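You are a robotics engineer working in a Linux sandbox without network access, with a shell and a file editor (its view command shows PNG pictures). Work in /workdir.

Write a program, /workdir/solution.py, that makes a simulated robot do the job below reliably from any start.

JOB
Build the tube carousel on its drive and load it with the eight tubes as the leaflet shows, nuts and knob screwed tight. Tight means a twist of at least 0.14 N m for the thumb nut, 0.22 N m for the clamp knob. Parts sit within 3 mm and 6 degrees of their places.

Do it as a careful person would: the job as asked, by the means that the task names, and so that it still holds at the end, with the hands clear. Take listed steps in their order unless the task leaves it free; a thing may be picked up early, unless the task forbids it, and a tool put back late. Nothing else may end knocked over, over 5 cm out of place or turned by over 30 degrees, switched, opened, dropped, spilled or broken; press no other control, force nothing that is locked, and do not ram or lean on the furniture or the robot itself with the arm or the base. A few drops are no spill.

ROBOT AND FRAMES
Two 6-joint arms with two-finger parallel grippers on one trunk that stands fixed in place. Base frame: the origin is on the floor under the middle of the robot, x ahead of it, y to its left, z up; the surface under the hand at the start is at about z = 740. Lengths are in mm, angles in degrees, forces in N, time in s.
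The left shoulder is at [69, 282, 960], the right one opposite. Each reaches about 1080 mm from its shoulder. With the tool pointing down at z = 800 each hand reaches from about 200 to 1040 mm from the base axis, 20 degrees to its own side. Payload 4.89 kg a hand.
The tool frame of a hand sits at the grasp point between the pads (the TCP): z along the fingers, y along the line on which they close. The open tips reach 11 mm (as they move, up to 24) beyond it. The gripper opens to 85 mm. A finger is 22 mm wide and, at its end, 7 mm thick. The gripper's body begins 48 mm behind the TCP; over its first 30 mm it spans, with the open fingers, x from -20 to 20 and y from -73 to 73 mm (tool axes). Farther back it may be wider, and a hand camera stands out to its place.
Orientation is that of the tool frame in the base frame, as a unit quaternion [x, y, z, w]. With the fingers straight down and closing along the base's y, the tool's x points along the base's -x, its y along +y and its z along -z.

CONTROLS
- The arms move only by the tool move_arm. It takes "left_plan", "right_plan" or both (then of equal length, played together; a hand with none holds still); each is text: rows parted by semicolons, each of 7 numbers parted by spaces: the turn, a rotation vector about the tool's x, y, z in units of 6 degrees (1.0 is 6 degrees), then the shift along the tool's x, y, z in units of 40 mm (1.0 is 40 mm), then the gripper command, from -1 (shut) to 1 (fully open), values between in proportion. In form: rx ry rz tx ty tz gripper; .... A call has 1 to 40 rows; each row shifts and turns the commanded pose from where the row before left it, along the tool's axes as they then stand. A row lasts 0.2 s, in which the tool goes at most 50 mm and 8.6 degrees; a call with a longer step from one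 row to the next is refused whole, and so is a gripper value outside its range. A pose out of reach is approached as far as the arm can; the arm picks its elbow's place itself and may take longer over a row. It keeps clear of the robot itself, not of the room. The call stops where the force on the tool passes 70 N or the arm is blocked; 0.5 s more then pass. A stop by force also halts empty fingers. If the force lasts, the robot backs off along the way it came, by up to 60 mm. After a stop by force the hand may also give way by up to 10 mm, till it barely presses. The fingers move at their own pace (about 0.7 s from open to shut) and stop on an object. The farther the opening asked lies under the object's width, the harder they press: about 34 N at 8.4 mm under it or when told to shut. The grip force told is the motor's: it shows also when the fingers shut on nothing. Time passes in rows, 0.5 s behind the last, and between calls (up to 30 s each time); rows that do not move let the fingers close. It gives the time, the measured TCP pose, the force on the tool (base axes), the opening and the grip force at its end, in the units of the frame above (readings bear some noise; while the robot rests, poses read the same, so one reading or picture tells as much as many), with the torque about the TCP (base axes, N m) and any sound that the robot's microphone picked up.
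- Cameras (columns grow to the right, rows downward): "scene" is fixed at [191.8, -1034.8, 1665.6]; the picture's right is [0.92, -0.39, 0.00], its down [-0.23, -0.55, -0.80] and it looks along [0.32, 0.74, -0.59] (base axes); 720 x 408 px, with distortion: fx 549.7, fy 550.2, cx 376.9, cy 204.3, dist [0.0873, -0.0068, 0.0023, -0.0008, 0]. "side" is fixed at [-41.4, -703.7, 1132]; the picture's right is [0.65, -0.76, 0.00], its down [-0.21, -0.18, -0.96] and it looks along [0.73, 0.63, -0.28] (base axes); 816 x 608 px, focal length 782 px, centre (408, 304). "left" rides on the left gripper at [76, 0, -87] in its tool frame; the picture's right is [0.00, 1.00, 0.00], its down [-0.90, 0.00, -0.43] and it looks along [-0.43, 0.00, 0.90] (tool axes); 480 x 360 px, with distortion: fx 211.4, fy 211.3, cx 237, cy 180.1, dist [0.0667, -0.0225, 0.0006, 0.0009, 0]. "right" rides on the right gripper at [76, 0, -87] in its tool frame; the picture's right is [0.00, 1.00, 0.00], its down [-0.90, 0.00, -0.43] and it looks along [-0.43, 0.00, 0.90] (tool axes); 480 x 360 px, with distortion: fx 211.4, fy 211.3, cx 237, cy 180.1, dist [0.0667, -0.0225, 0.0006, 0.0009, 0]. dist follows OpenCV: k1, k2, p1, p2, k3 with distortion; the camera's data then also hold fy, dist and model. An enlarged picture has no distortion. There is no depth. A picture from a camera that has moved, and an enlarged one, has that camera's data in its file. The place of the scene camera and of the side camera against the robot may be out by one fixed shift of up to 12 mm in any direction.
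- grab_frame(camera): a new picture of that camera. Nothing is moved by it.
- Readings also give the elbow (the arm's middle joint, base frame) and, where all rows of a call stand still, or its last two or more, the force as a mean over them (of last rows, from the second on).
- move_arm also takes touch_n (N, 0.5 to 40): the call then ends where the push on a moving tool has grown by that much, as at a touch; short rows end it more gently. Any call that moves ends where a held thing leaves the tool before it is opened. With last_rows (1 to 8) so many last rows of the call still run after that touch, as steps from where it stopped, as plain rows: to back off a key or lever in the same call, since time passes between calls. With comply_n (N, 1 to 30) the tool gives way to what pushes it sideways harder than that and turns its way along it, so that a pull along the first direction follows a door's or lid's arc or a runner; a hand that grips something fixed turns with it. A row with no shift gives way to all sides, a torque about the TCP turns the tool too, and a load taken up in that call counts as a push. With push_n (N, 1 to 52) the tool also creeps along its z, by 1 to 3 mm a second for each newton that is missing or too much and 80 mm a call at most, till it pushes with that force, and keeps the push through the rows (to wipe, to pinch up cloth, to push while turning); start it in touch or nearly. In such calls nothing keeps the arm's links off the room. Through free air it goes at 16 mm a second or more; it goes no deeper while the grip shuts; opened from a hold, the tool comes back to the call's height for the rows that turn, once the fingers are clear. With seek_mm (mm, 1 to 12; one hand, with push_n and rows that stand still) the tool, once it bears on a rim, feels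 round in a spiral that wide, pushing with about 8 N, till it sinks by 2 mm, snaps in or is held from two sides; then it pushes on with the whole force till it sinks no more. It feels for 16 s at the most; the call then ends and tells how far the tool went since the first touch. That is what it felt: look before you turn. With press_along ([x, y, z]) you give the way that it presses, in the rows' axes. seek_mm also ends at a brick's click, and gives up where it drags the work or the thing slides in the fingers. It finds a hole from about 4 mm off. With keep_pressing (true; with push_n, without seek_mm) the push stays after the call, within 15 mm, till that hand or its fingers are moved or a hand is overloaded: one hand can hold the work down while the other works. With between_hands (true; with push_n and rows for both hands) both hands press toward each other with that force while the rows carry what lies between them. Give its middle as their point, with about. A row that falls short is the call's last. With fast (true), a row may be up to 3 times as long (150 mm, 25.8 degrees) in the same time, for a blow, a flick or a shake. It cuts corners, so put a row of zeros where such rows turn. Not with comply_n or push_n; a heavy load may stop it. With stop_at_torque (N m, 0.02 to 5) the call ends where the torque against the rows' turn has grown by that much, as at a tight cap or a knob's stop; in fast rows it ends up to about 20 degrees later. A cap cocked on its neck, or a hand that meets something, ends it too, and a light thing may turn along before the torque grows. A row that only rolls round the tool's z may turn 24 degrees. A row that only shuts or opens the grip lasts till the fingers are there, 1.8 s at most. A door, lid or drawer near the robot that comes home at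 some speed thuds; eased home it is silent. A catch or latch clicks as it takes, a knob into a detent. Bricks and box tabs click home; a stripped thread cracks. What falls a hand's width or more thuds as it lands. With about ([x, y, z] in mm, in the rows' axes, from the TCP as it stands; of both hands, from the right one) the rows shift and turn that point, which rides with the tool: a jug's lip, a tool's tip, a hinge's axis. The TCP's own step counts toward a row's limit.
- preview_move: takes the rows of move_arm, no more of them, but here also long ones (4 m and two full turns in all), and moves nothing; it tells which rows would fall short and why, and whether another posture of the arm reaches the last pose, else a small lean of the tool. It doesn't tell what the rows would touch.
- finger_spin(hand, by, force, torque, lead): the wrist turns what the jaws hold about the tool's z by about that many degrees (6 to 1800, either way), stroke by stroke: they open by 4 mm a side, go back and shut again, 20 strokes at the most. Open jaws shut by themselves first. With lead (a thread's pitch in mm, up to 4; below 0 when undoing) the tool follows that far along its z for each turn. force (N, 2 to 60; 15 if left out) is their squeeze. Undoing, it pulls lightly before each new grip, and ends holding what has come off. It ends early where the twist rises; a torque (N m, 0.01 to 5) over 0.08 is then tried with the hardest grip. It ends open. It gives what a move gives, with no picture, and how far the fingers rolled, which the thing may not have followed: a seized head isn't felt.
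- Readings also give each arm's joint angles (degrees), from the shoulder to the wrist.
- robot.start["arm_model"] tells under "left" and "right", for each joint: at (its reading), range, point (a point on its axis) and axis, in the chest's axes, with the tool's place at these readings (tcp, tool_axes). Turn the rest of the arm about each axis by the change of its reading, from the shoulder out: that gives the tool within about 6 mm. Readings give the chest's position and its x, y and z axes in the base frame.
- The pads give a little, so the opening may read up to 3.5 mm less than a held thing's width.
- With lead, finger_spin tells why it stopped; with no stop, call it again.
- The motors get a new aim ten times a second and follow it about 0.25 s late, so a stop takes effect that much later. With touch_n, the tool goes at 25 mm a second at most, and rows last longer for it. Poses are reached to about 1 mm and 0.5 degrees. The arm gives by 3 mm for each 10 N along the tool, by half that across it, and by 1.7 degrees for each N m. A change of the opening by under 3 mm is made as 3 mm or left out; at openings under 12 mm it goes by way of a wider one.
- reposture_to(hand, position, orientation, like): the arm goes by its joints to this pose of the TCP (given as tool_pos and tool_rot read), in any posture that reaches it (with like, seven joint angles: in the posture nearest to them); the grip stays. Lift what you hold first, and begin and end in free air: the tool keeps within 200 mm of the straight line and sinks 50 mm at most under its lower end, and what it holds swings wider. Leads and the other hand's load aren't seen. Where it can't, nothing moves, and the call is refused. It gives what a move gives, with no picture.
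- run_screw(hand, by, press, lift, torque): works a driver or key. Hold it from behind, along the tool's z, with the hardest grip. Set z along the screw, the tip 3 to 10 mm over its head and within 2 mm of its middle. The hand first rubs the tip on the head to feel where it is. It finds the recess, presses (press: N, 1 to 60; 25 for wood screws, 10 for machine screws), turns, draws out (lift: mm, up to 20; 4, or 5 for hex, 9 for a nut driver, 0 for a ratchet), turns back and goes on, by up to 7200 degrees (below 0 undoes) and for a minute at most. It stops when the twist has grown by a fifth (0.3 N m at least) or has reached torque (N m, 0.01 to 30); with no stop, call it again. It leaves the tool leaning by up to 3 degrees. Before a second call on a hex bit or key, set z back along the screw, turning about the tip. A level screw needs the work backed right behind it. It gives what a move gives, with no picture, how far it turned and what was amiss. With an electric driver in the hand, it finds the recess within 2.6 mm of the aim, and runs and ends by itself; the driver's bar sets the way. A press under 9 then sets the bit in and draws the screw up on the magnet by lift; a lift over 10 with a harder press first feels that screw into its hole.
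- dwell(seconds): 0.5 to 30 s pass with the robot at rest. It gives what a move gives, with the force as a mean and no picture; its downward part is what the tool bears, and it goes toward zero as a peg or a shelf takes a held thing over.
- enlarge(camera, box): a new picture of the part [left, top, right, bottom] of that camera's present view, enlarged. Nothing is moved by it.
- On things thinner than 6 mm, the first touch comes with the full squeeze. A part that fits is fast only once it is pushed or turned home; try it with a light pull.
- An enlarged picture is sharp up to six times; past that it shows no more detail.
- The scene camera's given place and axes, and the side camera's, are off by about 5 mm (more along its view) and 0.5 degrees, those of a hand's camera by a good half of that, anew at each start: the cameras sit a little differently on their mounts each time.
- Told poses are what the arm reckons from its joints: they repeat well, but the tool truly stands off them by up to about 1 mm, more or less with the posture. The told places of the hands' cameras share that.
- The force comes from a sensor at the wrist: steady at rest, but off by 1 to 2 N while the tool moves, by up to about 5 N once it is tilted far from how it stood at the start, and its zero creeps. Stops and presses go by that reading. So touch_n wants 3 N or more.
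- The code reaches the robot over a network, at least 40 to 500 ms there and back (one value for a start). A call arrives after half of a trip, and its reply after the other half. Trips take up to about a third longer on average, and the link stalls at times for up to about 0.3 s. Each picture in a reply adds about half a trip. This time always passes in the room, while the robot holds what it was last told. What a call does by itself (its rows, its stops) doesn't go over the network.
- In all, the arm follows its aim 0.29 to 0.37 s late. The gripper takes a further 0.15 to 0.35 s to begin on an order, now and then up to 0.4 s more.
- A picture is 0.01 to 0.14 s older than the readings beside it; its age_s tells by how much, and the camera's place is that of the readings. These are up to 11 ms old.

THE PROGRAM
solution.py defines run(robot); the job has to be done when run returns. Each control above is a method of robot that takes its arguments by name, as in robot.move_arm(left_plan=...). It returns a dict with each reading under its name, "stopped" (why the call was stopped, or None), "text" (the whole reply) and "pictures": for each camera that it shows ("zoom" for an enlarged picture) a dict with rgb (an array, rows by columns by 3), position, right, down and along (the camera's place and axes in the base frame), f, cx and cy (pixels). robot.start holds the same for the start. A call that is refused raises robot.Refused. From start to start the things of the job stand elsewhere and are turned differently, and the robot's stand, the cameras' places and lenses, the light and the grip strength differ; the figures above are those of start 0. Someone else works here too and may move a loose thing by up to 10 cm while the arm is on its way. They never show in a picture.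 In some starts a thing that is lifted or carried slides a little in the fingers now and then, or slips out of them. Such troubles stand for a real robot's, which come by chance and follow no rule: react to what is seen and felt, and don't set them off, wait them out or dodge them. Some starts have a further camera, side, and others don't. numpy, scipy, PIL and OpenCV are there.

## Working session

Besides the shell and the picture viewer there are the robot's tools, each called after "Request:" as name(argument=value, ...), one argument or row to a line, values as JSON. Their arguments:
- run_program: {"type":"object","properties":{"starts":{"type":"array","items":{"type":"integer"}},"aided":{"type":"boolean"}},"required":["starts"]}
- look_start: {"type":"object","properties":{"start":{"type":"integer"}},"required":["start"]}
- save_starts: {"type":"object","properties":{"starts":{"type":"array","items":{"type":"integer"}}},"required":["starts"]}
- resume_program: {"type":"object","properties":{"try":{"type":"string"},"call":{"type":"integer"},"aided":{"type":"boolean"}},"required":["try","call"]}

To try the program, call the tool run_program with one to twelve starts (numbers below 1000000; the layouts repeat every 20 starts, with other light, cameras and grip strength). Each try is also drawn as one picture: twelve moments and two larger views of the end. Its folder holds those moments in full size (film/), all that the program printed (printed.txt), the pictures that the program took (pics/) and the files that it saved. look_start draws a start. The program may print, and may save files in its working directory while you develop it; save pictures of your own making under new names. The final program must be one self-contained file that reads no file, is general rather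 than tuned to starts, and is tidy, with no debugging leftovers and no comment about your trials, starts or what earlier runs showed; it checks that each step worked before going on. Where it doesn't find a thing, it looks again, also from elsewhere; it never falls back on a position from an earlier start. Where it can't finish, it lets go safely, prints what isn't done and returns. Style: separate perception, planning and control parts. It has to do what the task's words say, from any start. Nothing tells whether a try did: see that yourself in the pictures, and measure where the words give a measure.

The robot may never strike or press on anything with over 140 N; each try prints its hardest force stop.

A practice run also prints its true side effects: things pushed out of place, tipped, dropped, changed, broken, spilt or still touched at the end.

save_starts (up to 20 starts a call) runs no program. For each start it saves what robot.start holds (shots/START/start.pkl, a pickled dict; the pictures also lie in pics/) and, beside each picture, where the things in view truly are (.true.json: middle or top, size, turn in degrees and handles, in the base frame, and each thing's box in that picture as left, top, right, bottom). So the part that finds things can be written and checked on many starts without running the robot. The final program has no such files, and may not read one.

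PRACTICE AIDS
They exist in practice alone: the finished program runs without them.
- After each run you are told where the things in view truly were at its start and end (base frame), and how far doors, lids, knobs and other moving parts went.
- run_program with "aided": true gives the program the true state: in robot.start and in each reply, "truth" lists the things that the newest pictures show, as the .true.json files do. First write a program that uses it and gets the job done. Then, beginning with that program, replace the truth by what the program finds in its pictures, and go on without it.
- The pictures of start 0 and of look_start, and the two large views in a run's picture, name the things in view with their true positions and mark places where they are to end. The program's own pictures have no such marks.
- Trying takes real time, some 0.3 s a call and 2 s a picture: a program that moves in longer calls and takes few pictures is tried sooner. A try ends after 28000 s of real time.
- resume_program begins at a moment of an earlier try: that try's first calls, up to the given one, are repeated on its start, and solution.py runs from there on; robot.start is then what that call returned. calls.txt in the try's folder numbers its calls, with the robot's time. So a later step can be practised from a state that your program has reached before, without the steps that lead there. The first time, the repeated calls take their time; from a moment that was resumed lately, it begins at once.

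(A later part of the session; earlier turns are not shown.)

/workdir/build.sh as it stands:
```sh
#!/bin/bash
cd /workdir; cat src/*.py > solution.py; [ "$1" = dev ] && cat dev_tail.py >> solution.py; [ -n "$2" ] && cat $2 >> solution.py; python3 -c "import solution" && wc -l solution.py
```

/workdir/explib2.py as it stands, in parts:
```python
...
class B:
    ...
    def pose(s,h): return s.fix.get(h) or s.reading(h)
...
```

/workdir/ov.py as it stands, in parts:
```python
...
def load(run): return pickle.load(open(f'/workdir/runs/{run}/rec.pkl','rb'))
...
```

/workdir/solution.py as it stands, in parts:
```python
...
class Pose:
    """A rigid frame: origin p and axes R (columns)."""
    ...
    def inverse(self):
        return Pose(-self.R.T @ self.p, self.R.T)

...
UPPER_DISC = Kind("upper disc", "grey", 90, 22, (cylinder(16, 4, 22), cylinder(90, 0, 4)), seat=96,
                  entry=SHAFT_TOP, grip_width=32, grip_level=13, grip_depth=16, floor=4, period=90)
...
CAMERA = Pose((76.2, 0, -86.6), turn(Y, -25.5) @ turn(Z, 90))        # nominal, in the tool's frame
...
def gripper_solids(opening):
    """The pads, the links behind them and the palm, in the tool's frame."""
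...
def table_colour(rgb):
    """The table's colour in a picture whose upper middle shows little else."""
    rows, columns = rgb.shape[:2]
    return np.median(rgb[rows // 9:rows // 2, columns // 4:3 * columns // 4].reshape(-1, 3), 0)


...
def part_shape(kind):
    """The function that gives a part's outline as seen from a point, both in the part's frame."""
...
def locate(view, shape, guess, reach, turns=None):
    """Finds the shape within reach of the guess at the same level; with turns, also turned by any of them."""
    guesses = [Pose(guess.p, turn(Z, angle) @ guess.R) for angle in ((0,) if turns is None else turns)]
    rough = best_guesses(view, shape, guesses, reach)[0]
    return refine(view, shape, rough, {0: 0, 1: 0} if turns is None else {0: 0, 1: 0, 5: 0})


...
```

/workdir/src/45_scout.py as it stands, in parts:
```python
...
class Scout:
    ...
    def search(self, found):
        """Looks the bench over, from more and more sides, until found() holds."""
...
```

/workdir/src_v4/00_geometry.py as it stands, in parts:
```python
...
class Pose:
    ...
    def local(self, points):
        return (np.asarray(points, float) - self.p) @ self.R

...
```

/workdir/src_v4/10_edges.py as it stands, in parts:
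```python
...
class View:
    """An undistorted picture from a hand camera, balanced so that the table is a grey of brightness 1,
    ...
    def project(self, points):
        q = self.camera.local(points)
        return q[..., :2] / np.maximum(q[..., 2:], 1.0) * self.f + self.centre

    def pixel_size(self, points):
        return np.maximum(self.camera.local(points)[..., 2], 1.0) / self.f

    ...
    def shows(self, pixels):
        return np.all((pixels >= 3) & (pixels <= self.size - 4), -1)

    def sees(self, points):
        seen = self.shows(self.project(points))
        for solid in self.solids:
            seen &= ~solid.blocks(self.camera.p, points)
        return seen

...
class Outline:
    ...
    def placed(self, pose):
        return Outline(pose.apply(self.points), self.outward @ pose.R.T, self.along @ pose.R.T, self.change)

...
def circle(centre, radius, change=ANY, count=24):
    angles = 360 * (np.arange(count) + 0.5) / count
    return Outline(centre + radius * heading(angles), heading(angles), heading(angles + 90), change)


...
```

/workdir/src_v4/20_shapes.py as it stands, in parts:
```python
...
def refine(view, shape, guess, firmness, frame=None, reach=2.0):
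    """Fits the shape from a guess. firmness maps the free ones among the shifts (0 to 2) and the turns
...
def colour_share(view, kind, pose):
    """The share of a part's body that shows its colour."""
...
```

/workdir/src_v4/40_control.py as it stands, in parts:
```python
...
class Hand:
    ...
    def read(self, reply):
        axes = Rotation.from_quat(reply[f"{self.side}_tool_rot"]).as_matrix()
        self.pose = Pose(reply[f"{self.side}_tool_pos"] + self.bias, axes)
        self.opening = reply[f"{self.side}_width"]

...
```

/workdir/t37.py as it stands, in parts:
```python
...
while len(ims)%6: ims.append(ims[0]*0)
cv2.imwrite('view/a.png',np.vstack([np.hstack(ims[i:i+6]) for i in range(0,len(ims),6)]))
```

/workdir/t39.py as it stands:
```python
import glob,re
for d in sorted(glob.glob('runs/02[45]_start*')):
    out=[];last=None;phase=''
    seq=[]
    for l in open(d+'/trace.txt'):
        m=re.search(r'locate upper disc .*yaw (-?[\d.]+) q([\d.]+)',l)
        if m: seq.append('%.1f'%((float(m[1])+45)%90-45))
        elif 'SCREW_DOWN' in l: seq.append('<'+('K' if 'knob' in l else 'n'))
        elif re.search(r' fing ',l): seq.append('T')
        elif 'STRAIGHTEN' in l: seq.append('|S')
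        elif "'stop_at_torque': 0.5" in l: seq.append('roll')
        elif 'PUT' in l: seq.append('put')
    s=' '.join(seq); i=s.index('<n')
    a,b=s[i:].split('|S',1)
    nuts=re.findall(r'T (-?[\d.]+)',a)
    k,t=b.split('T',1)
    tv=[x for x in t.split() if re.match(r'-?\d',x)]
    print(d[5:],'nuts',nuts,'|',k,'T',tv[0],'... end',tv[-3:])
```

```bash
cd /workdir && sed -n '/^class View/,/^def /p' src/10_edges.py | head -90; cat > t40.py <<'EOF'
import sys,glob,json,cv2,numpy as np
from solution import *
def view_of(f,white):
    j=json.load(open(f)); j['rgb']=cv2.imread(f[:-4]+'png')[:,:,::-1].copy()
    axes=Rotation.from_matrix(np.array([j[n] for n in ('right','down','along')]).T).as_matrix()
    told=Pose(j['position'],axes)@CAMERA.inverse()
    return View(j,told,CAMERA,white,[s.placed(told) for s in gripper_solids(40)])
for s,c in ((60,(664,-10)),(61,(664,40)),(63,(614,-10))):
    d=f'runs/026_start{s}/'
    spins=[int(l.split()[0]) for l in open(d+'calls.txt') if 'finger_spin' in l]
    fs=sorted(glob.glob(d+'pics/*_zoom.json'))
    white=table_colour(cv2.imread(fs[0][:-4]+'png')[:,:,::-1])
    print('==',s,spins); out=[]
    for f in fs:
        n=int(f.split('/')[-1].split('_')[0])
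        if n<spins[0]-45: continue
        v=view_of(f,white)
        if not v.shows(v.project(np.array([*c,836.]))) or v.pixel_size(np.array([*c,836.]))<0.3: continue
        r=locate(v,part_shape(UPPER_DISC),Pose((*c,836)),4,(-6,-3,0,3,6))
        if r.quality>.35: out.append('%d:%.1f(q%.2f)'%(n,r.pose.yaw,r.quality))
    print(' '.join(out))
EOF
python3 t40.py
```

```text
class View:
    """An undistorted picture from a hand camera, balanced so that the table is a grey of brightness 1,
    with the solids that may hide what is looked for."""

    def __init__(self, picture, tool, mount, white, solids=()):
        self.rgb = np.asarray(picture["rgb"])
        self.f = float(picture["f"])
        self.centre = np.array([picture["cx"], picture["cy"]], float) - 0.5
        self.tool, self.camera, self.solids = tool, tool @ mount, solids
        self.balanced = np.minimum(self.rgb / np.asarray(white, float), 255 / max(white)).astype(np.float32)
        self.prepare()

    def prepare(self):
        self.size = np.array(self.balanced.shape[1::-1])
        self.smooth = cv2.GaussianBlur(self.balanced, (0, 0), 0.9)
        self.grad = [cv2.Sobel(self.smooth, cv2.CV_32F, *d, ksize=3) / 8 for d in ((1, 0), (0, 1))]
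        power = (self.grad[0] ** 2 + self.grad[1] ** 2).sum(2)
        self.noise = max(float(np.sqrt(np.median(power))), 0.003)

    def coarser(self, pixel_size, point):
        """The same view with pixels that measure at least so much at the point."""
        view, scale = copy(self), min(float(self.pixel_size(point)) / pixel_size, 1.0)
        view.f, view.centre = self.f * scale, (self.centre + 0.5) * scale - 0.5
        view.balanced = cv2.resize(self.balanced, None, fx=scale, fy=scale, interpolation=cv2.INTER_AREA)
        view.prepare()
        return view

    def project(self, points):
        q = self.camera.local(points)
        return q[..., :2] / np.maximum(q[..., 2:], 1.0) * self.f + self.centre

    def pixel_size(self, points):
        return np.maximum(self.camera.local(points)[..., 2], 1.0) / self.f

    def on_level(self, pixels, z):
        q = (np.asarray(pixels, float) - self.centre) / self.f
        ray = np.concatenate([q, np.ones_like(q[..., :1])], -1) @ self.camera.R.T
        return self.camera.p + ray * (z - self.camera.p[2]) / np.minimum(ray[..., 2:], -1e-3)

    def shows(self, pixels):
        return np.all((pixels >= 3) & (pixels <= self.size - 4), -1)

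    def sees(self, points):
        seen = self.shows(self.project(points))
        for solid in self.solids:
            seen &= ~solid.blocks(self.camera.p, points)
        return seen

    def has_bare_backdrop(self, pixels):
        """Which of the pixels show, as far as is known, the table or another surface that things can lie on."""
        ends = self.on_level(pixels, TABLE)
        nearest = {False: np.ones(len(ends)), True: np.ones(len(ends))}
        for solid in self.solids:
            entry = (solid if solid.bears else solid.grown(2.5)).entry(self.camera.p, ends)
            nearest[solid.bears] = np.minimum(nearest[solid.bears], entry)
        return nearest[True] <= nearest[False]

    @staticmethod
    def sample(image, pixels):
        flat = np.asarray(pixels, np.float32).reshape(-1, 2)
        padded = np.zeros(((len(flat) // 1024 + 1) * 1024, 2), np.float32)
        padded[:len(flat)] = flat
        values = cv2.remap(image, padded.reshape(-1, 1024, 2), None, cv2.INTER_LINEAR,
                           borderMode=cv2.BORDER_REPLICATE)
        return values.reshape(len(padded), -1)[:len(flat)].reshape(np.shape(pixels)[:-1] + image.shape[2:])


class Outline:
    """Points on a model's edges, each with its outward and its running direction and its colour change."""

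    def __init__(self, points, outward, along, change):
        self.points = np.asarray(points, float)
        self.outward, self.along, self.change = (
            np.broadcast_to(np.asarray(v, float), self.points.shape) for v in (outward, along, change))

    def placed(self, pose):
        return Outline(pose.apply(self.points), self.outward @ pose.R.T, self.along @ pose.R.T, self.change)

    def only(self, keep):
        return Outline(self.points[keep], self.outward[keep], self.along[keep], self.change[keep])


def joined(*outlines):
== 60 [225, 276, 328, 380, 431]
207:-0.4(q0.40) 208:-0.5(q0.42) 218:-0.5(q0.42) 265:-0.3(q0.45) 275:-0.3(q0.45) 320:-0.7(q0.40) 331:-0.4(q0.48) 375:-0.5(q0.52) 387:-0.6(q0.39) 431:-2.2(q0.43) 441:-2.1(q0.35) 495:-1.6(q0.38) 496:-0.6(q0.36) 501:-0.2(q0.38) 511:-2.2(q0.36) 516:-2.0(q0.39) 532:-0.8(q0.42) 533:-3.0(q0.38) 547:-0.7(q0.39) 548:-0.4(q0.48) 558:-1.7(q0.42) 563:-2.0(q0.40) 573:-0.6(q0.35) 578:-0.1(q0.40) 579:-0.3(q0.38) 589:-2.0(q0.40) 594:-2.2(q0.36) 604:-0.5(q0.35)
== 61 [240, 292, 343, 394, 445]
221:-0.2(q0.69) 222:-0.2(q0.67) 290:-0.1(q0.54) 335:-0.3(q0.56) 345:-0.3(q0.51) 389:-0.4(q0.55) 399:-0.2(q0.51) 443:-0.9(q0.56) 453:-1.2(q0.54) 496:-1.0(q0.48)
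== 63 [222, 273, 324, 375, 426]
205:-0.4(q0.42) 206:-0.5(q0.43) 216:-0.6(q0.40) 261:-2.5(q0.41) 271:-2.4(q0.40) 317:0.4(q0.37) 327:-0.2(q0.38) 371:0.5(q0.41) 382:-0.4(q0.36) 426:0.0(q0.37) 436:-0.7(q0.37) 479:-1.2(q0.36) 490:-2.2(q0.36) 491:-1.9(q0.43) 496:-1.9(q0.39) 506:-2.2(q0.36) 522:-1.8(q0.38) 527:-1.7(q0.44) 528:-2.7(q0.41) 536:-1.8(q0.41) 544:-2.5(q0.42) 574:-0.7(q0.35)
```

```bash
cd /workdir && ls runs/026_start60/pics | grep png | sed 's/_zoom.png//' | awk '$1>360 && $1<470' | tr '\n' ' '; echo; awk '$4=="enlarge" && $1>360 && $1<470 {printf "%s ", $1}' runs/026_start60/calls.txt; echo; cat > t41.py <<'EOF'
exec(open('t40.py').read().split('for s,c in')[0])
ims=[]
for s,c,ns in ((60,(664,-10),(375,387,431)),(63,(614,-10),(382,436,491))):
    d=f'runs/026_start{s}/'; fs=sorted(glob.glob(d+'pics/*_zoom.json')); white=table_colour(cv2.imread(fs[0][:-4]+'png')[:,:,::-1])
    for n in ns:
        v=view_of(d+f'pics/{n}_zoom.json',white); sh=part_shape(UPPER_DISC)
        r=locate(v,sh,Pose((*c,836)),4,(-6,-3,0,3,6)); im=v.rgb[:,:,::-1].copy(); o=sh(r.pose.local(v.camera.p)).placed(r.pose)
        for u,ok in zip(v.project(o.points),v.sees(o.points)):
            if ok: cv2.circle(im,tuple(int(round(a*16)) for a in u),10,(0,255,0),-1,cv2.LINE_AA,4)
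        cv2.putText(im,'%d %d yaw %.1f q%.2f'%(s,n,r.pose.yaw,r.quality),(4,14),0,.5,(0,255,255),1); ims.append(im); print(s,n,r.pose.p,v.pixel_size(r.pose.p))
cv2.imwrite('view/a.png',np.vstack([np.hstack(ims[:3]),np.hstack(ims[3:])]))
EOF
python3 t41.py
```

```text
375 376 380 383 386 387 393 431 432 434 437 440 441 447 
382 383 385 388 391 392 398 433 434 437 440 443 444 449 450 452 455 458 459 464 465 467 
60 375 [665.87461566 -10.02610907 836.        ] 0.4876213487693163
60 387 [665.67405022  -7.04332917 836.        ] 0.4659459526172218
60 431 [666.99974418 -10.67746242 836.        ] 0.4971076402925771
63 382 [616.49377441  -9.36528639 836.        ] 0.46047300655472473
63 436 [616.0505516  -9.8229238 836.       ] 0.5194947581380646
63 491 [615.58522452 -11.19168735 836.        ] 0.533652797816174
```

View /workdir/view/a.png

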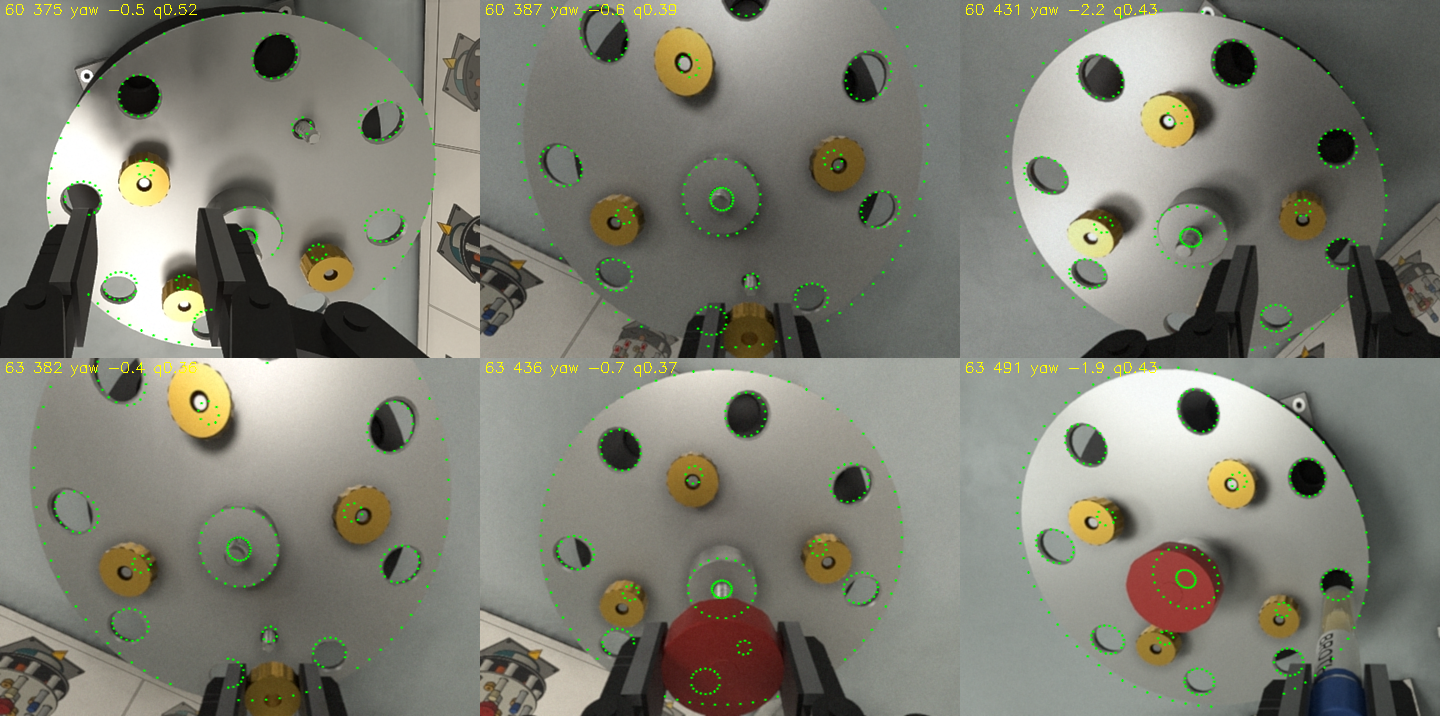

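```bash
cd /workdir && cp solution.py solution_026.py && ./build.sh dev
```

```text
2122 solution.py
```

Request:
run_program(
  starts=[60,61,63,64],
)

```text
start 60: the program ran to its end; ended at 1262 s after 563 calls; force stops 0; side effects: none; picture: runs/027_start60/film.png
truly, at the start (base frame, mm): thrust ring middle [506.0, -94.0, 746.0], turned -76.0 degrees; lower disc middle [642.0, 231.0, 772.0], turned -94.0 degrees; upper disc middle [693.0, -253.0, 751.0], turned -90.0 degrees; spacer middle [764.0, 434.0, 760.0], turned 144.0 degrees; spacer middle [946.0, 157.0, 760.0], turned 164.0 degrees; spacer middle [712.0, 436.0, 760.0], turned -96.0 degrees; spacer middle [931.0, 347.0, 760.0], turned -76.0 degrees; cream-capped saline tube middle [805.0, 300.0, 794.0], turned -90.0 degrees; cream-capped saline tube middle [853.0, 250.0, 794.0], turned -90.0 degrees; blue-capped broth tube middle [805.0, 200.0, 794.0], turned -90.0 degrees; blue-capped broth tube middle [853.0, 150.0, 794.0], turned -90.0 degrees; blue-capped broth tube middle [805.0, 250.0, 794.0], turned -90.0 degrees; blue-capped broth tube middle [853.0, 300.0, 794.0], turned -90.0 degrees; cream-capped saline tube middle [853.0, 200.0, 794.0], turned -90.0 degrees; cream-capped saline tube middle [805.0, 150.0, 794.0], turned -90.0 degrees; thumb nut middle [440.0, -33.0, 747.0], turned 14.0 degrees
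truly, at the end (base frame, mm): thrust ring middle [663.0, -10.0, 782.0], turned -62.0 degrees; lower disc middle [664.0, -10.0, 820.0], turned -91.0 degrees; upper disc middle [664.0, -10.0, 847.0], turned -90.0 degrees; spacer middle [629.0, 25.0, 816.0], turned 98.0 degrees; spacer middle [629.0, -45.0, 816.0], turned -107.0 degrees; spacer middle [699.0, -46.0, 816.0], turned -171.0 degrees; spacer middle [699.0, 25.0, 816.0], turned -61.0 degrees; cream-capped saline tube middle [693.0, -78.0, 842.0], turned -119.0 degrees; cream-capped saline tube middle [636.0, -78.0, 842.0], turned -120.0 degrees; blue-capped broth tube middle [692.0, 58.0, 842.0], turned -61.0 degrees; blue-capped broth tube middle [635.0, 59.0, 842.0], turned -60.0 degrees; blue-capped broth tube middle [733.0, 19.0, 842.0], turned -60.0 degrees; blue-capped broth tube middle [596.0, 19.0, 842.0], turned -165.0 degrees; cream-capped saline tube middle [596.0, -38.0, 842.0], turned -75.0 degrees; cream-capped saline tube middle [733.0, -39.0, 842.0], turned -105.0 degrees; thumb nut middle [700.0, 25.0, 847.0], turned -16.0 degrees
The carousel is built, tightened and loaded.

start 61: the program ran to its end; ended at 1369 s after 615 calls; force stops 0; side effects: none; picture: runs/027_start61/film.png
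truly, at the start (base frame, mm): thrust ring middle [425.0, 24.0, 746.0], turned -40.0 degrees; lower disc middle [660.0, 285.0, 772.0], turned -101.0 degrees; upper disc middle [697.0, -174.0, 751.0], turned -91.0 degrees; spacer middle [514.0, -19.0, 760.0], turned 47.0 degrees; spacer middle [995.0, 330.0, 760.0], turned -46.0 degrees; spacer middle [594.0, 422.0, 760.0], turned 50.0 degrees; spacer middle [702.0, 555.0, 760.0], turned -98.0 degrees; cream-capped saline tube middle [805.0, 350.0, 794.0], turned -90.0 degrees; cream-capped saline tube middle [853.0, 300.0, 794.0], turned -90.0 degrees; blue-capped broth tube middle [805.0, 250.0, 794.0], turned -90.0 degrees; blue-capped broth tube middle [853.0, 200.0, 794.0], turned -90.0 degrees; blue-capped broth tube middle [805.0, 300.0, 794.0], turned -90.0 degrees; blue-capped broth tube middle [853.0, 350.0, 794.0], turned -90.0 degrees; cream-capped saline tube middle [853.0, 250.0, 794.0], turned -90.0 degrees; cream-capped saline tube middle [805.0, 200.0, 794.0], turned -90.0 degrees; thumb nut middle [561.0, -45.0, 747.0], turned 22.0 degrees
truly, at the end (base frame, mm): thrust ring middle [665.0, 40.0, 782.0], turned -21.0 degrees; lower disc middle [664.0, 40.0, 820.0], turned -90.0 degrees; upper disc middle [664.0, 40.0, 847.0], turned -90.0 degrees; spacer middle [629.0, 5.0, 816.0], turned 49.0 degrees; spacer middle [699.0, 75.0, 816.0], turned -16.0 degrees; spacer middle [629.0, 75.0, 816.0], turned 21.0 degrees; spacer middle [700.0, 4.0, 816.0], turned -36.0 degrees; cream-capped saline tube middle [693.0, -28.0, 842.0], turned -120.0 degrees; cream-capped saline tube middle [636.0, -29.0, 842.0], turned -120.0 degrees; blue-capped broth tube middle [692.0, 108.0, 842.0], turned -59.0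 degrees; blue-capped broth tube middle [635.0, 108.0, 842.0], turned -59.0 degrees; blue-capped broth tube middle [732.0, 68.0, 842.0], turned -150.0 degrees; blue-capped broth tube middle [595.0, 68.0, 842.0], turned -150.0 degrees; cream-capped saline tube middle [596.0, 11.0, 842.0], turned -75.0 degrees; cream-capped saline tube middle [732.0, 12.0, 842.0], turned -104.0 degrees; thumb nut middle [699.0, 75.0, 847.0], turned -6.0 degrees
Setback: the thumb nut slipped out of the fingers.
Setback: the fingers closed to 12.1 mm, not on the thumb nut.
Setback: the thumb nut slipped out of the fingers.
The carousel is built, tightened and loaded.

start 63: the program ran to its end; ended at 1371 s after 633 calls; force stops 0; side effects: none; picture: runs/027_start63/film.png
truly, at the start (base frame, mm): thrust ring middle [604.0, 420.0, 746.0], turned 156.0 degrees; lower disc middle [583.0, 230.0, 772.0], turned -88.0 degrees; upper disc middle [643.0, -233.0, 751.0], turned -76.0 degrees; spacer middle [446.0, 94.0, 760.0], turned -78.0 degrees; spacer middle [504.0, 429.0, 760.0], turned -160.0 degrees; spacer middle [827.0, 423.0, 760.0], turned 158.0 degrees; spacer middle [665.0, 367.0, 760.0], turned -96.0 degrees; cream-capped saline tube middle [755.0, 300.0, 794.0], turned -90.0 degrees; cream-capped saline tube middle [803.0, 250.0, 794.0], turned -90.0 degrees; blue-capped broth tube middle [755.0, 200.0, 794.0], turned -90.0 degrees; blue-capped broth tube middle [803.0, 150.0, 794.0], turned -90.0 degrees; blue-capped broth tube middle [755.0, 250.0, 794.0], turned -90.0 degrees; blue-capped broth tube middle [803.0, 300.0, 794.0], turned -90.0 degrees; cream-capped saline tube middle [803.0, 200.0, 794.0], turned -90.0 degrees; cream-capped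 saline tube middle [755.0, 150.0, 794.0], turned -90.0 degrees; thumb nut middle [469.0, -253.0, 747.0], turned 26.0 degrees
truly, at the end (base frame, mm): thrust ring middle [613.0, -10.0, 782.0], turned 101.0 degrees; lower disc middle [614.0, -10.0, 820.0], turned -90.0 degrees; upper disc middle [614.0, -10.0, 847.0], turned -90.0 degrees; spacer middle [579.0, -45.0, 816.0], turned -34.0 degrees; spacer middle [578.0, 26.0, 816.0], turned 127.0 degrees; spacer middle [650.0, -45.0, 816.0], turned 158.0 degrees; spacer middle [649.0, 26.0, 816.0], turned -99.0 degrees; cream-capped saline tube middle [642.0, -79.0, 842.0], turned -109.0 degrees; cream-capped saline tube middle [587.0, -78.0, 842.0], turned -120.0 degrees; blue-capped broth tube middle [642.0, 59.0, 842.0], turned -60.0 degrees; blue-capped broth tube middle [585.0, 58.0, 842.0], turned -87.0 degrees; blue-capped broth tube middle [682.0, 19.0, 842.0], turned -58.0 degrees; blue-capped broth tube middle [545.0, 18.0, 842.0], turned -151.0 degrees; cream-capped saline tube middle [546.0, -38.0, 842.0], turned -75.0 degrees; cream-capped saline tube middle [683.0, -38.0, 842.0], turned -105.0 degrees; thumb nut middle [579.0, 25.0, 847.0], turned 50.0 degrees
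Setback: the spacer slipped out of the fingers.
Setback: the spacer isn't where it was thought to be.
Setback: the blue-capped tube slipped out of the fingers.
Setback: the blue-capped tube slipped out of the fingers.
The carousel is built, tightened and loaded.

start 64: the program ran to its end; ended at 1463 s after 562 calls; force stops 0; side effects: none; picture: runs/027_start64/film.png
truly, at the start (base frame, mm): thrust ring middle [410.0, -128.0, 746.0], turned 20.0 degrees; lower disc middle [583.0, 190.0, 772.0], turned -76.0 degrees; upper disc middle [669.0, -424.0, 751.0], turned 3.0 degrees; spacer middle [388.0, 40.0, 760.0], turned -148.0 degrees; spacer middle [680.0, 414.0, 760.0], turned -69.0 degrees; spacer middle [397.0, 285.0, 760.0], turned 77.0 degrees; spacer middle [866.0, 142.0, 760.0], turned -105.0 degrees; cream-capped saline tube middle [755.0, 300.0, 794.0], turned -90.0 degrees; cream-capped saline tube middle [803.0, 250.0, 794.0], turned -90.0 degrees; blue-capped broth tube middle [755.0, 200.0, 794.0], turned -90.0 degrees; blue-capped broth tube middle [803.0, 150.0, 794.0], turned -90.0 degrees; blue-capped broth tube middle [755.0, 250.0, 794.0], turned -90.0 degrees; blue-capped broth tube middle [803.0, 300.0, 794.0], turned -90.0 degrees; cream-capped saline tube middle [803.0, 200.0, 794.0], turned -90.0 degrees; cream-capped saline tube middle [755.0, 150.0, 794.0], turned -90.0 degrees; thumb nut middle [502.0, -185.0, 747.0], turned -155.0 degrees
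truly, at the end (base frame, mm): thrust ring middle [615.0, -9.0, 782.0], turned 14.0 degrees; lower disc middle [614.0, -10.0, 820.0], turned -91.0 degrees; upper disc middle [614.0, -10.0, 847.0], turned -1.0 degrees; spacer middle [578.0, -45.0, 816.0], turned -98.0 degrees; spacer middle [650.0, 25.0, 816.0], turned -41.0 degrees; spacer middle [579.0, 26.0, 816.0], turned 46.0 degrees; spacer middle [649.0, -46.0, 816.0], turned -75.0 degrees; cream-capped saline tube middle [642.0, -78.0, 842.0], turned -122.0 degrees; cream-capped saline tube middle [585.0, -77.0, 842.0], turned -121.0 degrees; blue-capped broth tube middle [643.0, 59.0, 842.0], turned -61.0 degrees; blue-capped broth tube middle [586.0, 59.0, 842.0], turned -61.0 degrees; blue-capped broth tube middle [682.0, 18.0, 842.0], turned -61.0 degrees; blue-capped broth tube middle [546.0, 20.0, 842.0], turned -166.0 degrees; cream-capped saline tube middle [545.0, -37.0, 842.0], turned -76.0 degrees; cream-capped saline tube middle [681.0, -40.0, 842.0], turned -106.0 degrees; thumb nut middle [649.0, -46.0, 847.0], turned 169.0 degrees
Setback: the thumb nut lies otherwise than was thought.
The carousel is built, tightened and loaded.
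```

```bash
cd /workdir && sed -i "s#runs/02\[45\]_start\*#runs/027_start*#" t39.py && python3 t39.py; grep -h calibrate runs/027_start*/trace.txt; python3 - <<'EOF'
import glob,re,numpy as np
for d in sorted(glob.glob('/workdir/runs/02[457]_start*')):
    rows=[]; on=False
    for l in open(d+'/trace.txt'):
        if 'SCREW_DOWN' in l: on=True
        m=re.search(r'locate upper disc .*yaw (-?[\d.]+) q([\d.]+) v([\d.]+) col ([\d.]+)',l)
        if m and on: rows.append([float(x) for x in m.groups()])
    r=np.array(rows); print(d[-11:],len(r),'colour-rejected',int((r[:,3]<=.5).sum()),'quality-rejected',int(((r[:,1]<.35)|(r[:,2]<.3)).sum()),'q min %.2f med %.2f'%(r[:,1].min(),np.median(r[:,1])),'col min %.2f'%r[:,3].min())
EOF
```

```text
027_start60 nuts ['0.4', '-1.2', '0.7', '-1.9'] |  -1.7 roll -0.0 put -0.2 <K  T -0.0 ... end ['0.3', '0.4', '0.4']
027_start61 nuts ['-0.6', '-1.4', '-1.2', '-1.4'] |  -1.5 roll 0.5 put 0.4 <K  T 0.3 ... end ['0.4', '0.8', '0.2']
027_start63 nuts ['-0.2', '-0.1', '1.9', '-2.4'] |  -2.7 roll 0.3 put 0.4 <K  T 0.5 ... end ['0.3', '0.2', '0.1']
027_start64 nuts ['-1.0', '-1.0', '-0.5', '-0.8'] |  put -0.8 <K  T -0.8 ... end ['-0.4', '-0.2', '-0.7']
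26 29   calibrate 16 [-0.93  1.15  0.96] [0.18 0.17 0.1 ] [664.44 -10.55 740.  ] yaw 0.13 err 0.037
69 86   calibrate 16 [-0.66  0.55 -4.71] [ 0.29 -0.22 -0.08] [664.62  -9.96 740.  ] yaw -0.03 err 0.051
26 28   calibrate 14 [ 3.58 -0.9   2.39] [0.32 0.41 0.08] [663.42  38.77 740.  ] yaw 0.27 err 0.033
70 85   calibrate 16 [ 0.95 -2.66 -2.1 ] [-0.03 -0.12 -0.08] [664.32  38.82 740.  ] yaw 0.34 err 0.044
26 28   calibrate 16 [ 0.13  0.07 -3.75] [0.13 0.11 0.03] [614.29 -10.24 740.  ] yaw -0.26 err 0.063
68 84   calibrate 16 [ 0.74 -1.13  1.27] [-0.05  0.03 -0.  ] [615.2   -9.29 740.  ] yaw 0.20 err 0.061
26 37   calibrate 16 [-0.11  1.5   1.15] [-0.3   0.34  0.13] [613.18  -9.68 740.  ] yaw 0.18 err 0.062
70 110   calibrate 16 [-3.2  -0.57  2.91] [-0.15  0.2   0.15] [612.83  -9.98 740.  ] yaw -0.05 err 0.051
024_start20 25 colour-rejected 1 quality-rejected 1 q min 0.60 med 0.66 col min 0.47
024_start21 25 colour-rejected 1 quality-rejected 1 q min 0.63 med 0.68 col min 0.40
024_start22 36 colour-rejected 0 quality-rejected 1 q min 0.57 med 0.69 col min 0.64
024_start23 28 colour-rejected 1 quality-rejected 2 q min 0.00 med 0.72 col min 0.00
024_start24 31 colour-rejected 0 quality-rejected 1 q min 0.56 med 0.70 col min 0.62
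024_start25 28 colour-rejected 1 quality-rejected 2 q min 0.00 med 0.70 col min 0.00
024_start26 27 colour-rejected 0 quality-rejected 1 q min 0.61 med 0.70 col min 0.69
024_start27 27 colour-rejected 0 quality-rejected 1 q min 0.50 med 0.71 col min 0.53
024_start28 45 colour-rejected 0 quality-rejected 7 q min 0.48 med 0.63 col min 0.75
024_start29 27 colour-rejected 0 quality-rejected 1 q min 0.61 med 0.70 col min 0.56
024_start30 25 colour-rejected 0 quality-rejected 1 q min 0.54 med 0.68 col min 0.88
024_start31 28 colour-rejected 0 quality-rejected 1 q min 0.62 med 0.73 col min 0.69
025_start32 25 colour-rejected 0 quality-rejected 0 q min 0.55 med 0.66 col min 0.69
025_start33 29 colour-rejected 1 quality-rejected 2 q min 0.00 med 0.69 col min 0.00
025_start34 27 colour-rejected 0 quality-rejected 1 q min 0.54 med 0.66 col min 0.53
025_start35 27 colour-rejected 0 quality-rejected 1 q min 0.59 med 0.68 col min 0.76
025_start36 28 colour-rejected 0 quality-rejected 2 q min 0.62 med 0.71 col min 0.67
025_start37 27 colour-rejected 0 quality-rejected 0 q min 0.57 med 0.68 col min 0.53
025_start38 27 colour-rejected 0 quality-rejected 1 q min 0.61 med 0.71 col min 0.80
025_start39 27 colour-rejected 0 quality-rejected 0 q min 0.49 med 0.61 col min 0.64
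025_start42 27 colour-rejected 1 quality-rejected 2 q min 0.60 med 0.72 col min 0.45
025_start44 33 colour-rejected 1 quality-rejected 1 q min 0.60 med 0.69 col min 0.50
025_start48 27 colour-rejected 0 quality-rejected 0 q min 0.58 med 0.70 col min 0.73
025_start50 27 colour-rejected 0 quality-rejected 1 q min 0.62 med 0.71 col min 0.69
027_start60 27 colour-rejected 0 quality-rejected 1 q min 0.57 med 0.68 col min 0.82
027_start61 30 colour-rejected 1 quality-rejected 2 q min 0.00 med 0.68 col min 0.00
027_start63 29 colour-rejected 0 quality-rejected 0 q min 0.56 med 0.64 col min 0.87
027_start64 25 colour-rejected 0 quality-rejected 1 q min 0.65 med 0.71 col min 0.80
```

```bash
cd /workdir && for s in 61 63 64; do echo == $s; grep -n "SETBACK" runs/027_start$s/trace.txt; done
```

```text
== 61
343:251 514 SETBACK the thumb nut slipped out of the fingers
370:264 530 SETBACK the fingers closed to 12.1 mm, not on the thumb nut
460:329 688 SETBACK the thumb nut slipped out of the fingers
== 63
136:107 170 SETBACK the spacer slipped out of the fingers
157:116 182 SETBACK the spacer isn't where it was thought to be
671:509 1140 SETBACK the blue-capped tube slipped out of the fingers
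718:539 1190 SETBACK the blue-capped tube slipped out of the fingers
== 64
115:92 169 SETBACK the thumb nut lies otherwise than was thought
```

```bash
cd /workdir && cat > t42.py <<'EOF'
exec(open('t40.py').read().split('for s,c in')[0].replace('from solution import','from solution_026 import'))
for s,c,lo,hi in ((60,(664,-10),375,520),(61,(664,40),385,520),(63,(614,-10),365,550)):
    d=f'runs/026_start{s}/'; fs=sorted(glob.glob(d+'pics/*_zoom.json'))
    enl=[int(l.split()[0]) for l in open(d+'calls.txt') if 'enlarge' in l]; assert len(enl)==len(fs),(len(enl),len(fs))
    spins=[int(l.split()[0]) for l in open(d+'calls.txt') if 'finger_spin' in l]
    whites=[table_colour(cv2.imread(f[:-4]+'png')[:,:,::-1]) for f in fs[:2]]
    print('==',s,spins)
    for f,call in zip(fs,enl):
        n=int(f.split('/')[-1].split('_')[0])
        if not lo<=n<=hi: continue
        v=view_of(f,whites[0]); sh=part_shape(UPPER_DISC)
        if not v.shows(v.project(np.array([*c,836.]))) or v.pixel_size(np.array([*c,836.]))<0.3: continue
        r=locate(v,sh,Pose((*c,836)),4,(-6,-3,0,3,6))
        for near in (3,1.5,1): r=refine(v,sh,r.pose,{0:0,1:0,2:0,3:.5,4:.5,5:0},reach=near)
        if r.quality>.4: print('  pic',n,'call',call,'yaw %.1f q%.2f'%(r.pose.yaw,r.quality),'colour share (right/left white)',[round(float(colour_share(view_of(f,w),UPPER_DISC,r.pose)),2) for w in whites])
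EOF
python3 t42.py; python3 - <<'EOF'
import glob,re,numpy as np
for d in sorted(glob.glob('/workdir/runs/02[457]_start*')):
    for l in open(d+'/trace.txt'):
        m=re.search(r'locate (\w+) disc \[ *([\d.]+) +(-?[\d.]+) +([\d.]+) *\].*yaw (-?[\d.]+) q([\d.]+) v([\d.]+) col ([\d.]+)',l)
        if m and float(m[4])>780 and float(m[7])>=.3 and (float(m[8])<=.5 or float(m[6])<.5): print(d[-7:],l.strip()[:150])
EOF
```

```text
== 60 [225, 276, 328, 380, 431]
  pic 375 call 330 yaw -0.8 q0.60 colour share (right/left white) [0.75, 0.75]
  pic 387 call 341 yaw -1.0 q0.58 colour share (right/left white) [0.78, 0.78]
  pic 431 call 382 yaw -1.0 q0.54 colour share (right/left white) [0.86, 0.81]
  pic 441 call 392 yaw -1.8 q0.52 colour share (right/left white) [0.65, 0.65]
  pic 484 call 433 yaw -1.6 q0.47 colour share (right/left white) [0.74, 0.74]
  pic 495 call 443 yaw -2.1 q0.42 colour share (right/left white) [0.86, 0.86]
  pic 496 call 444 yaw -1.2 q0.51 colour share (right/left white) [0.74, 0.74]
  pic 501 call 449 yaw -1.5 q0.50 colour share (right/left white) [0.71, 0.67]
  pic 511 call 459 yaw -2.0 q0.52 colour share (right/left white) [0.83, 0.83]
  pic 516 call 464 yaw -2.0 q0.49 colour share (right/left white) [0.83, 0.83]
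== 61 [240, 292, 343, 394, 445]
  pic 389 call 345 yaw -0.6 q0.56 colour share (right/left white) [0.83, 0.83]
  pic 399 call 355 yaw -0.5 q0.59 colour share (right/left white) [0.8, 0.8]
  pic 443 call 396 yaw -1.1 q0.58 colour share (right/left white) [0.76, 0.76]
  pic 453 call 406 yaw -1.2 q0.53 colour share (right/left white) [0.65, 0.65]
  pic 496 call 447 yaw -1.0 q0.50 colour share (right/left white) [0.77, 0.77]
== 63 [222, 273, 324, 375, 426]
  pic 371 call 326 yaw -0.6 q0.57 colour share (right/left white) [0.81, 0.81]
  pic 382 call 336 yaw -0.7 q0.56 colour share (right/left white) [0.81, 0.81]
  pic 426 call 377 yaw -0.2 q0.55 colour share (right/left white) [0.67, 0.76]
  pic 436 call 387 yaw -1.4 q0.53 colour share (right/left white) [0.62, 0.62]
  pic 479 call 428 yaw -1.2 q0.46 colour share (right/left white) [0.74, 0.74]
  pic 491 call 439 yaw -1.2 q0.48 colour share (right/left white) [0.78, 0.74]
  pic 496 call 444 yaw -1.3 q0.51 colour share (right/left white) [0.7, 0.7]
  pic 506 call 454 yaw -2.1 q0.48 colour share (right/left white) [0.83, 0.83]
  pic 511 call 459 yaw -2.3 q0.45 colour share (right/left white) [0.83, 0.83]
  pic 527 call 474 yaw -1.7 q0.46 colour share (right/left white) [0.8, 0.8]
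  pic 528 call 475 yaw -2.6 q0.46 colour share (right/left white) [0.64, 0.73]
  pic 543 call 489 yaw -1.9 q0.42 colour share (right/left white) [0.47, 0.47]
  pic 544 call 490 yaw -1.9 q0.45 colour share (right/left white) [0.67, 0.67]
start20 558 1324   locate upper disc [664.03 -10.84 836.  ] moved [ 0.14 -0.13] yaw 0.07 q0.71 v0.41 col 0.47
start28 158 297   locate lower disc [662.68  -9.65 788.  ] moved [-0.78  0.06] yaw 0.98 q0.47 v0.86 col 0.94
start28 163 307   locate lower disc [662.03 -10.69 788.  ] moved [-0.65 -1.04] yaw -0.13 q0.43 v0.87 col 0.87
start28 554 1302   locate upper disc [662.78  -8.94 836.  ] moved [-0.06 -0.18] yaw -0.45 q0.48 v0.33 col 0.92
start34 202 439   locate upper disc [613.66 -10.11 836.  ] moved [-0.74  0.38] yaw 0.04 q0.48 v0.80 col 1.00
start39 568 1258   locate upper disc [613.65  -9.75 836.  ] moved [ 0.06 -0.03] yaw 0.64 q0.49 v0.38 col 0.71
start44 661 1629   locate upper disc [614.41 -10.86 836.  ] moved [0.16 0.03] yaw 0.58 q0.73 v0.31 col 0.50
start61 398 850   locate upper disc [663.82  38.39 836.  ] moved [ 0.05 -0.41] yaw -1.06 q0.49 v0.62 col 0.94
```

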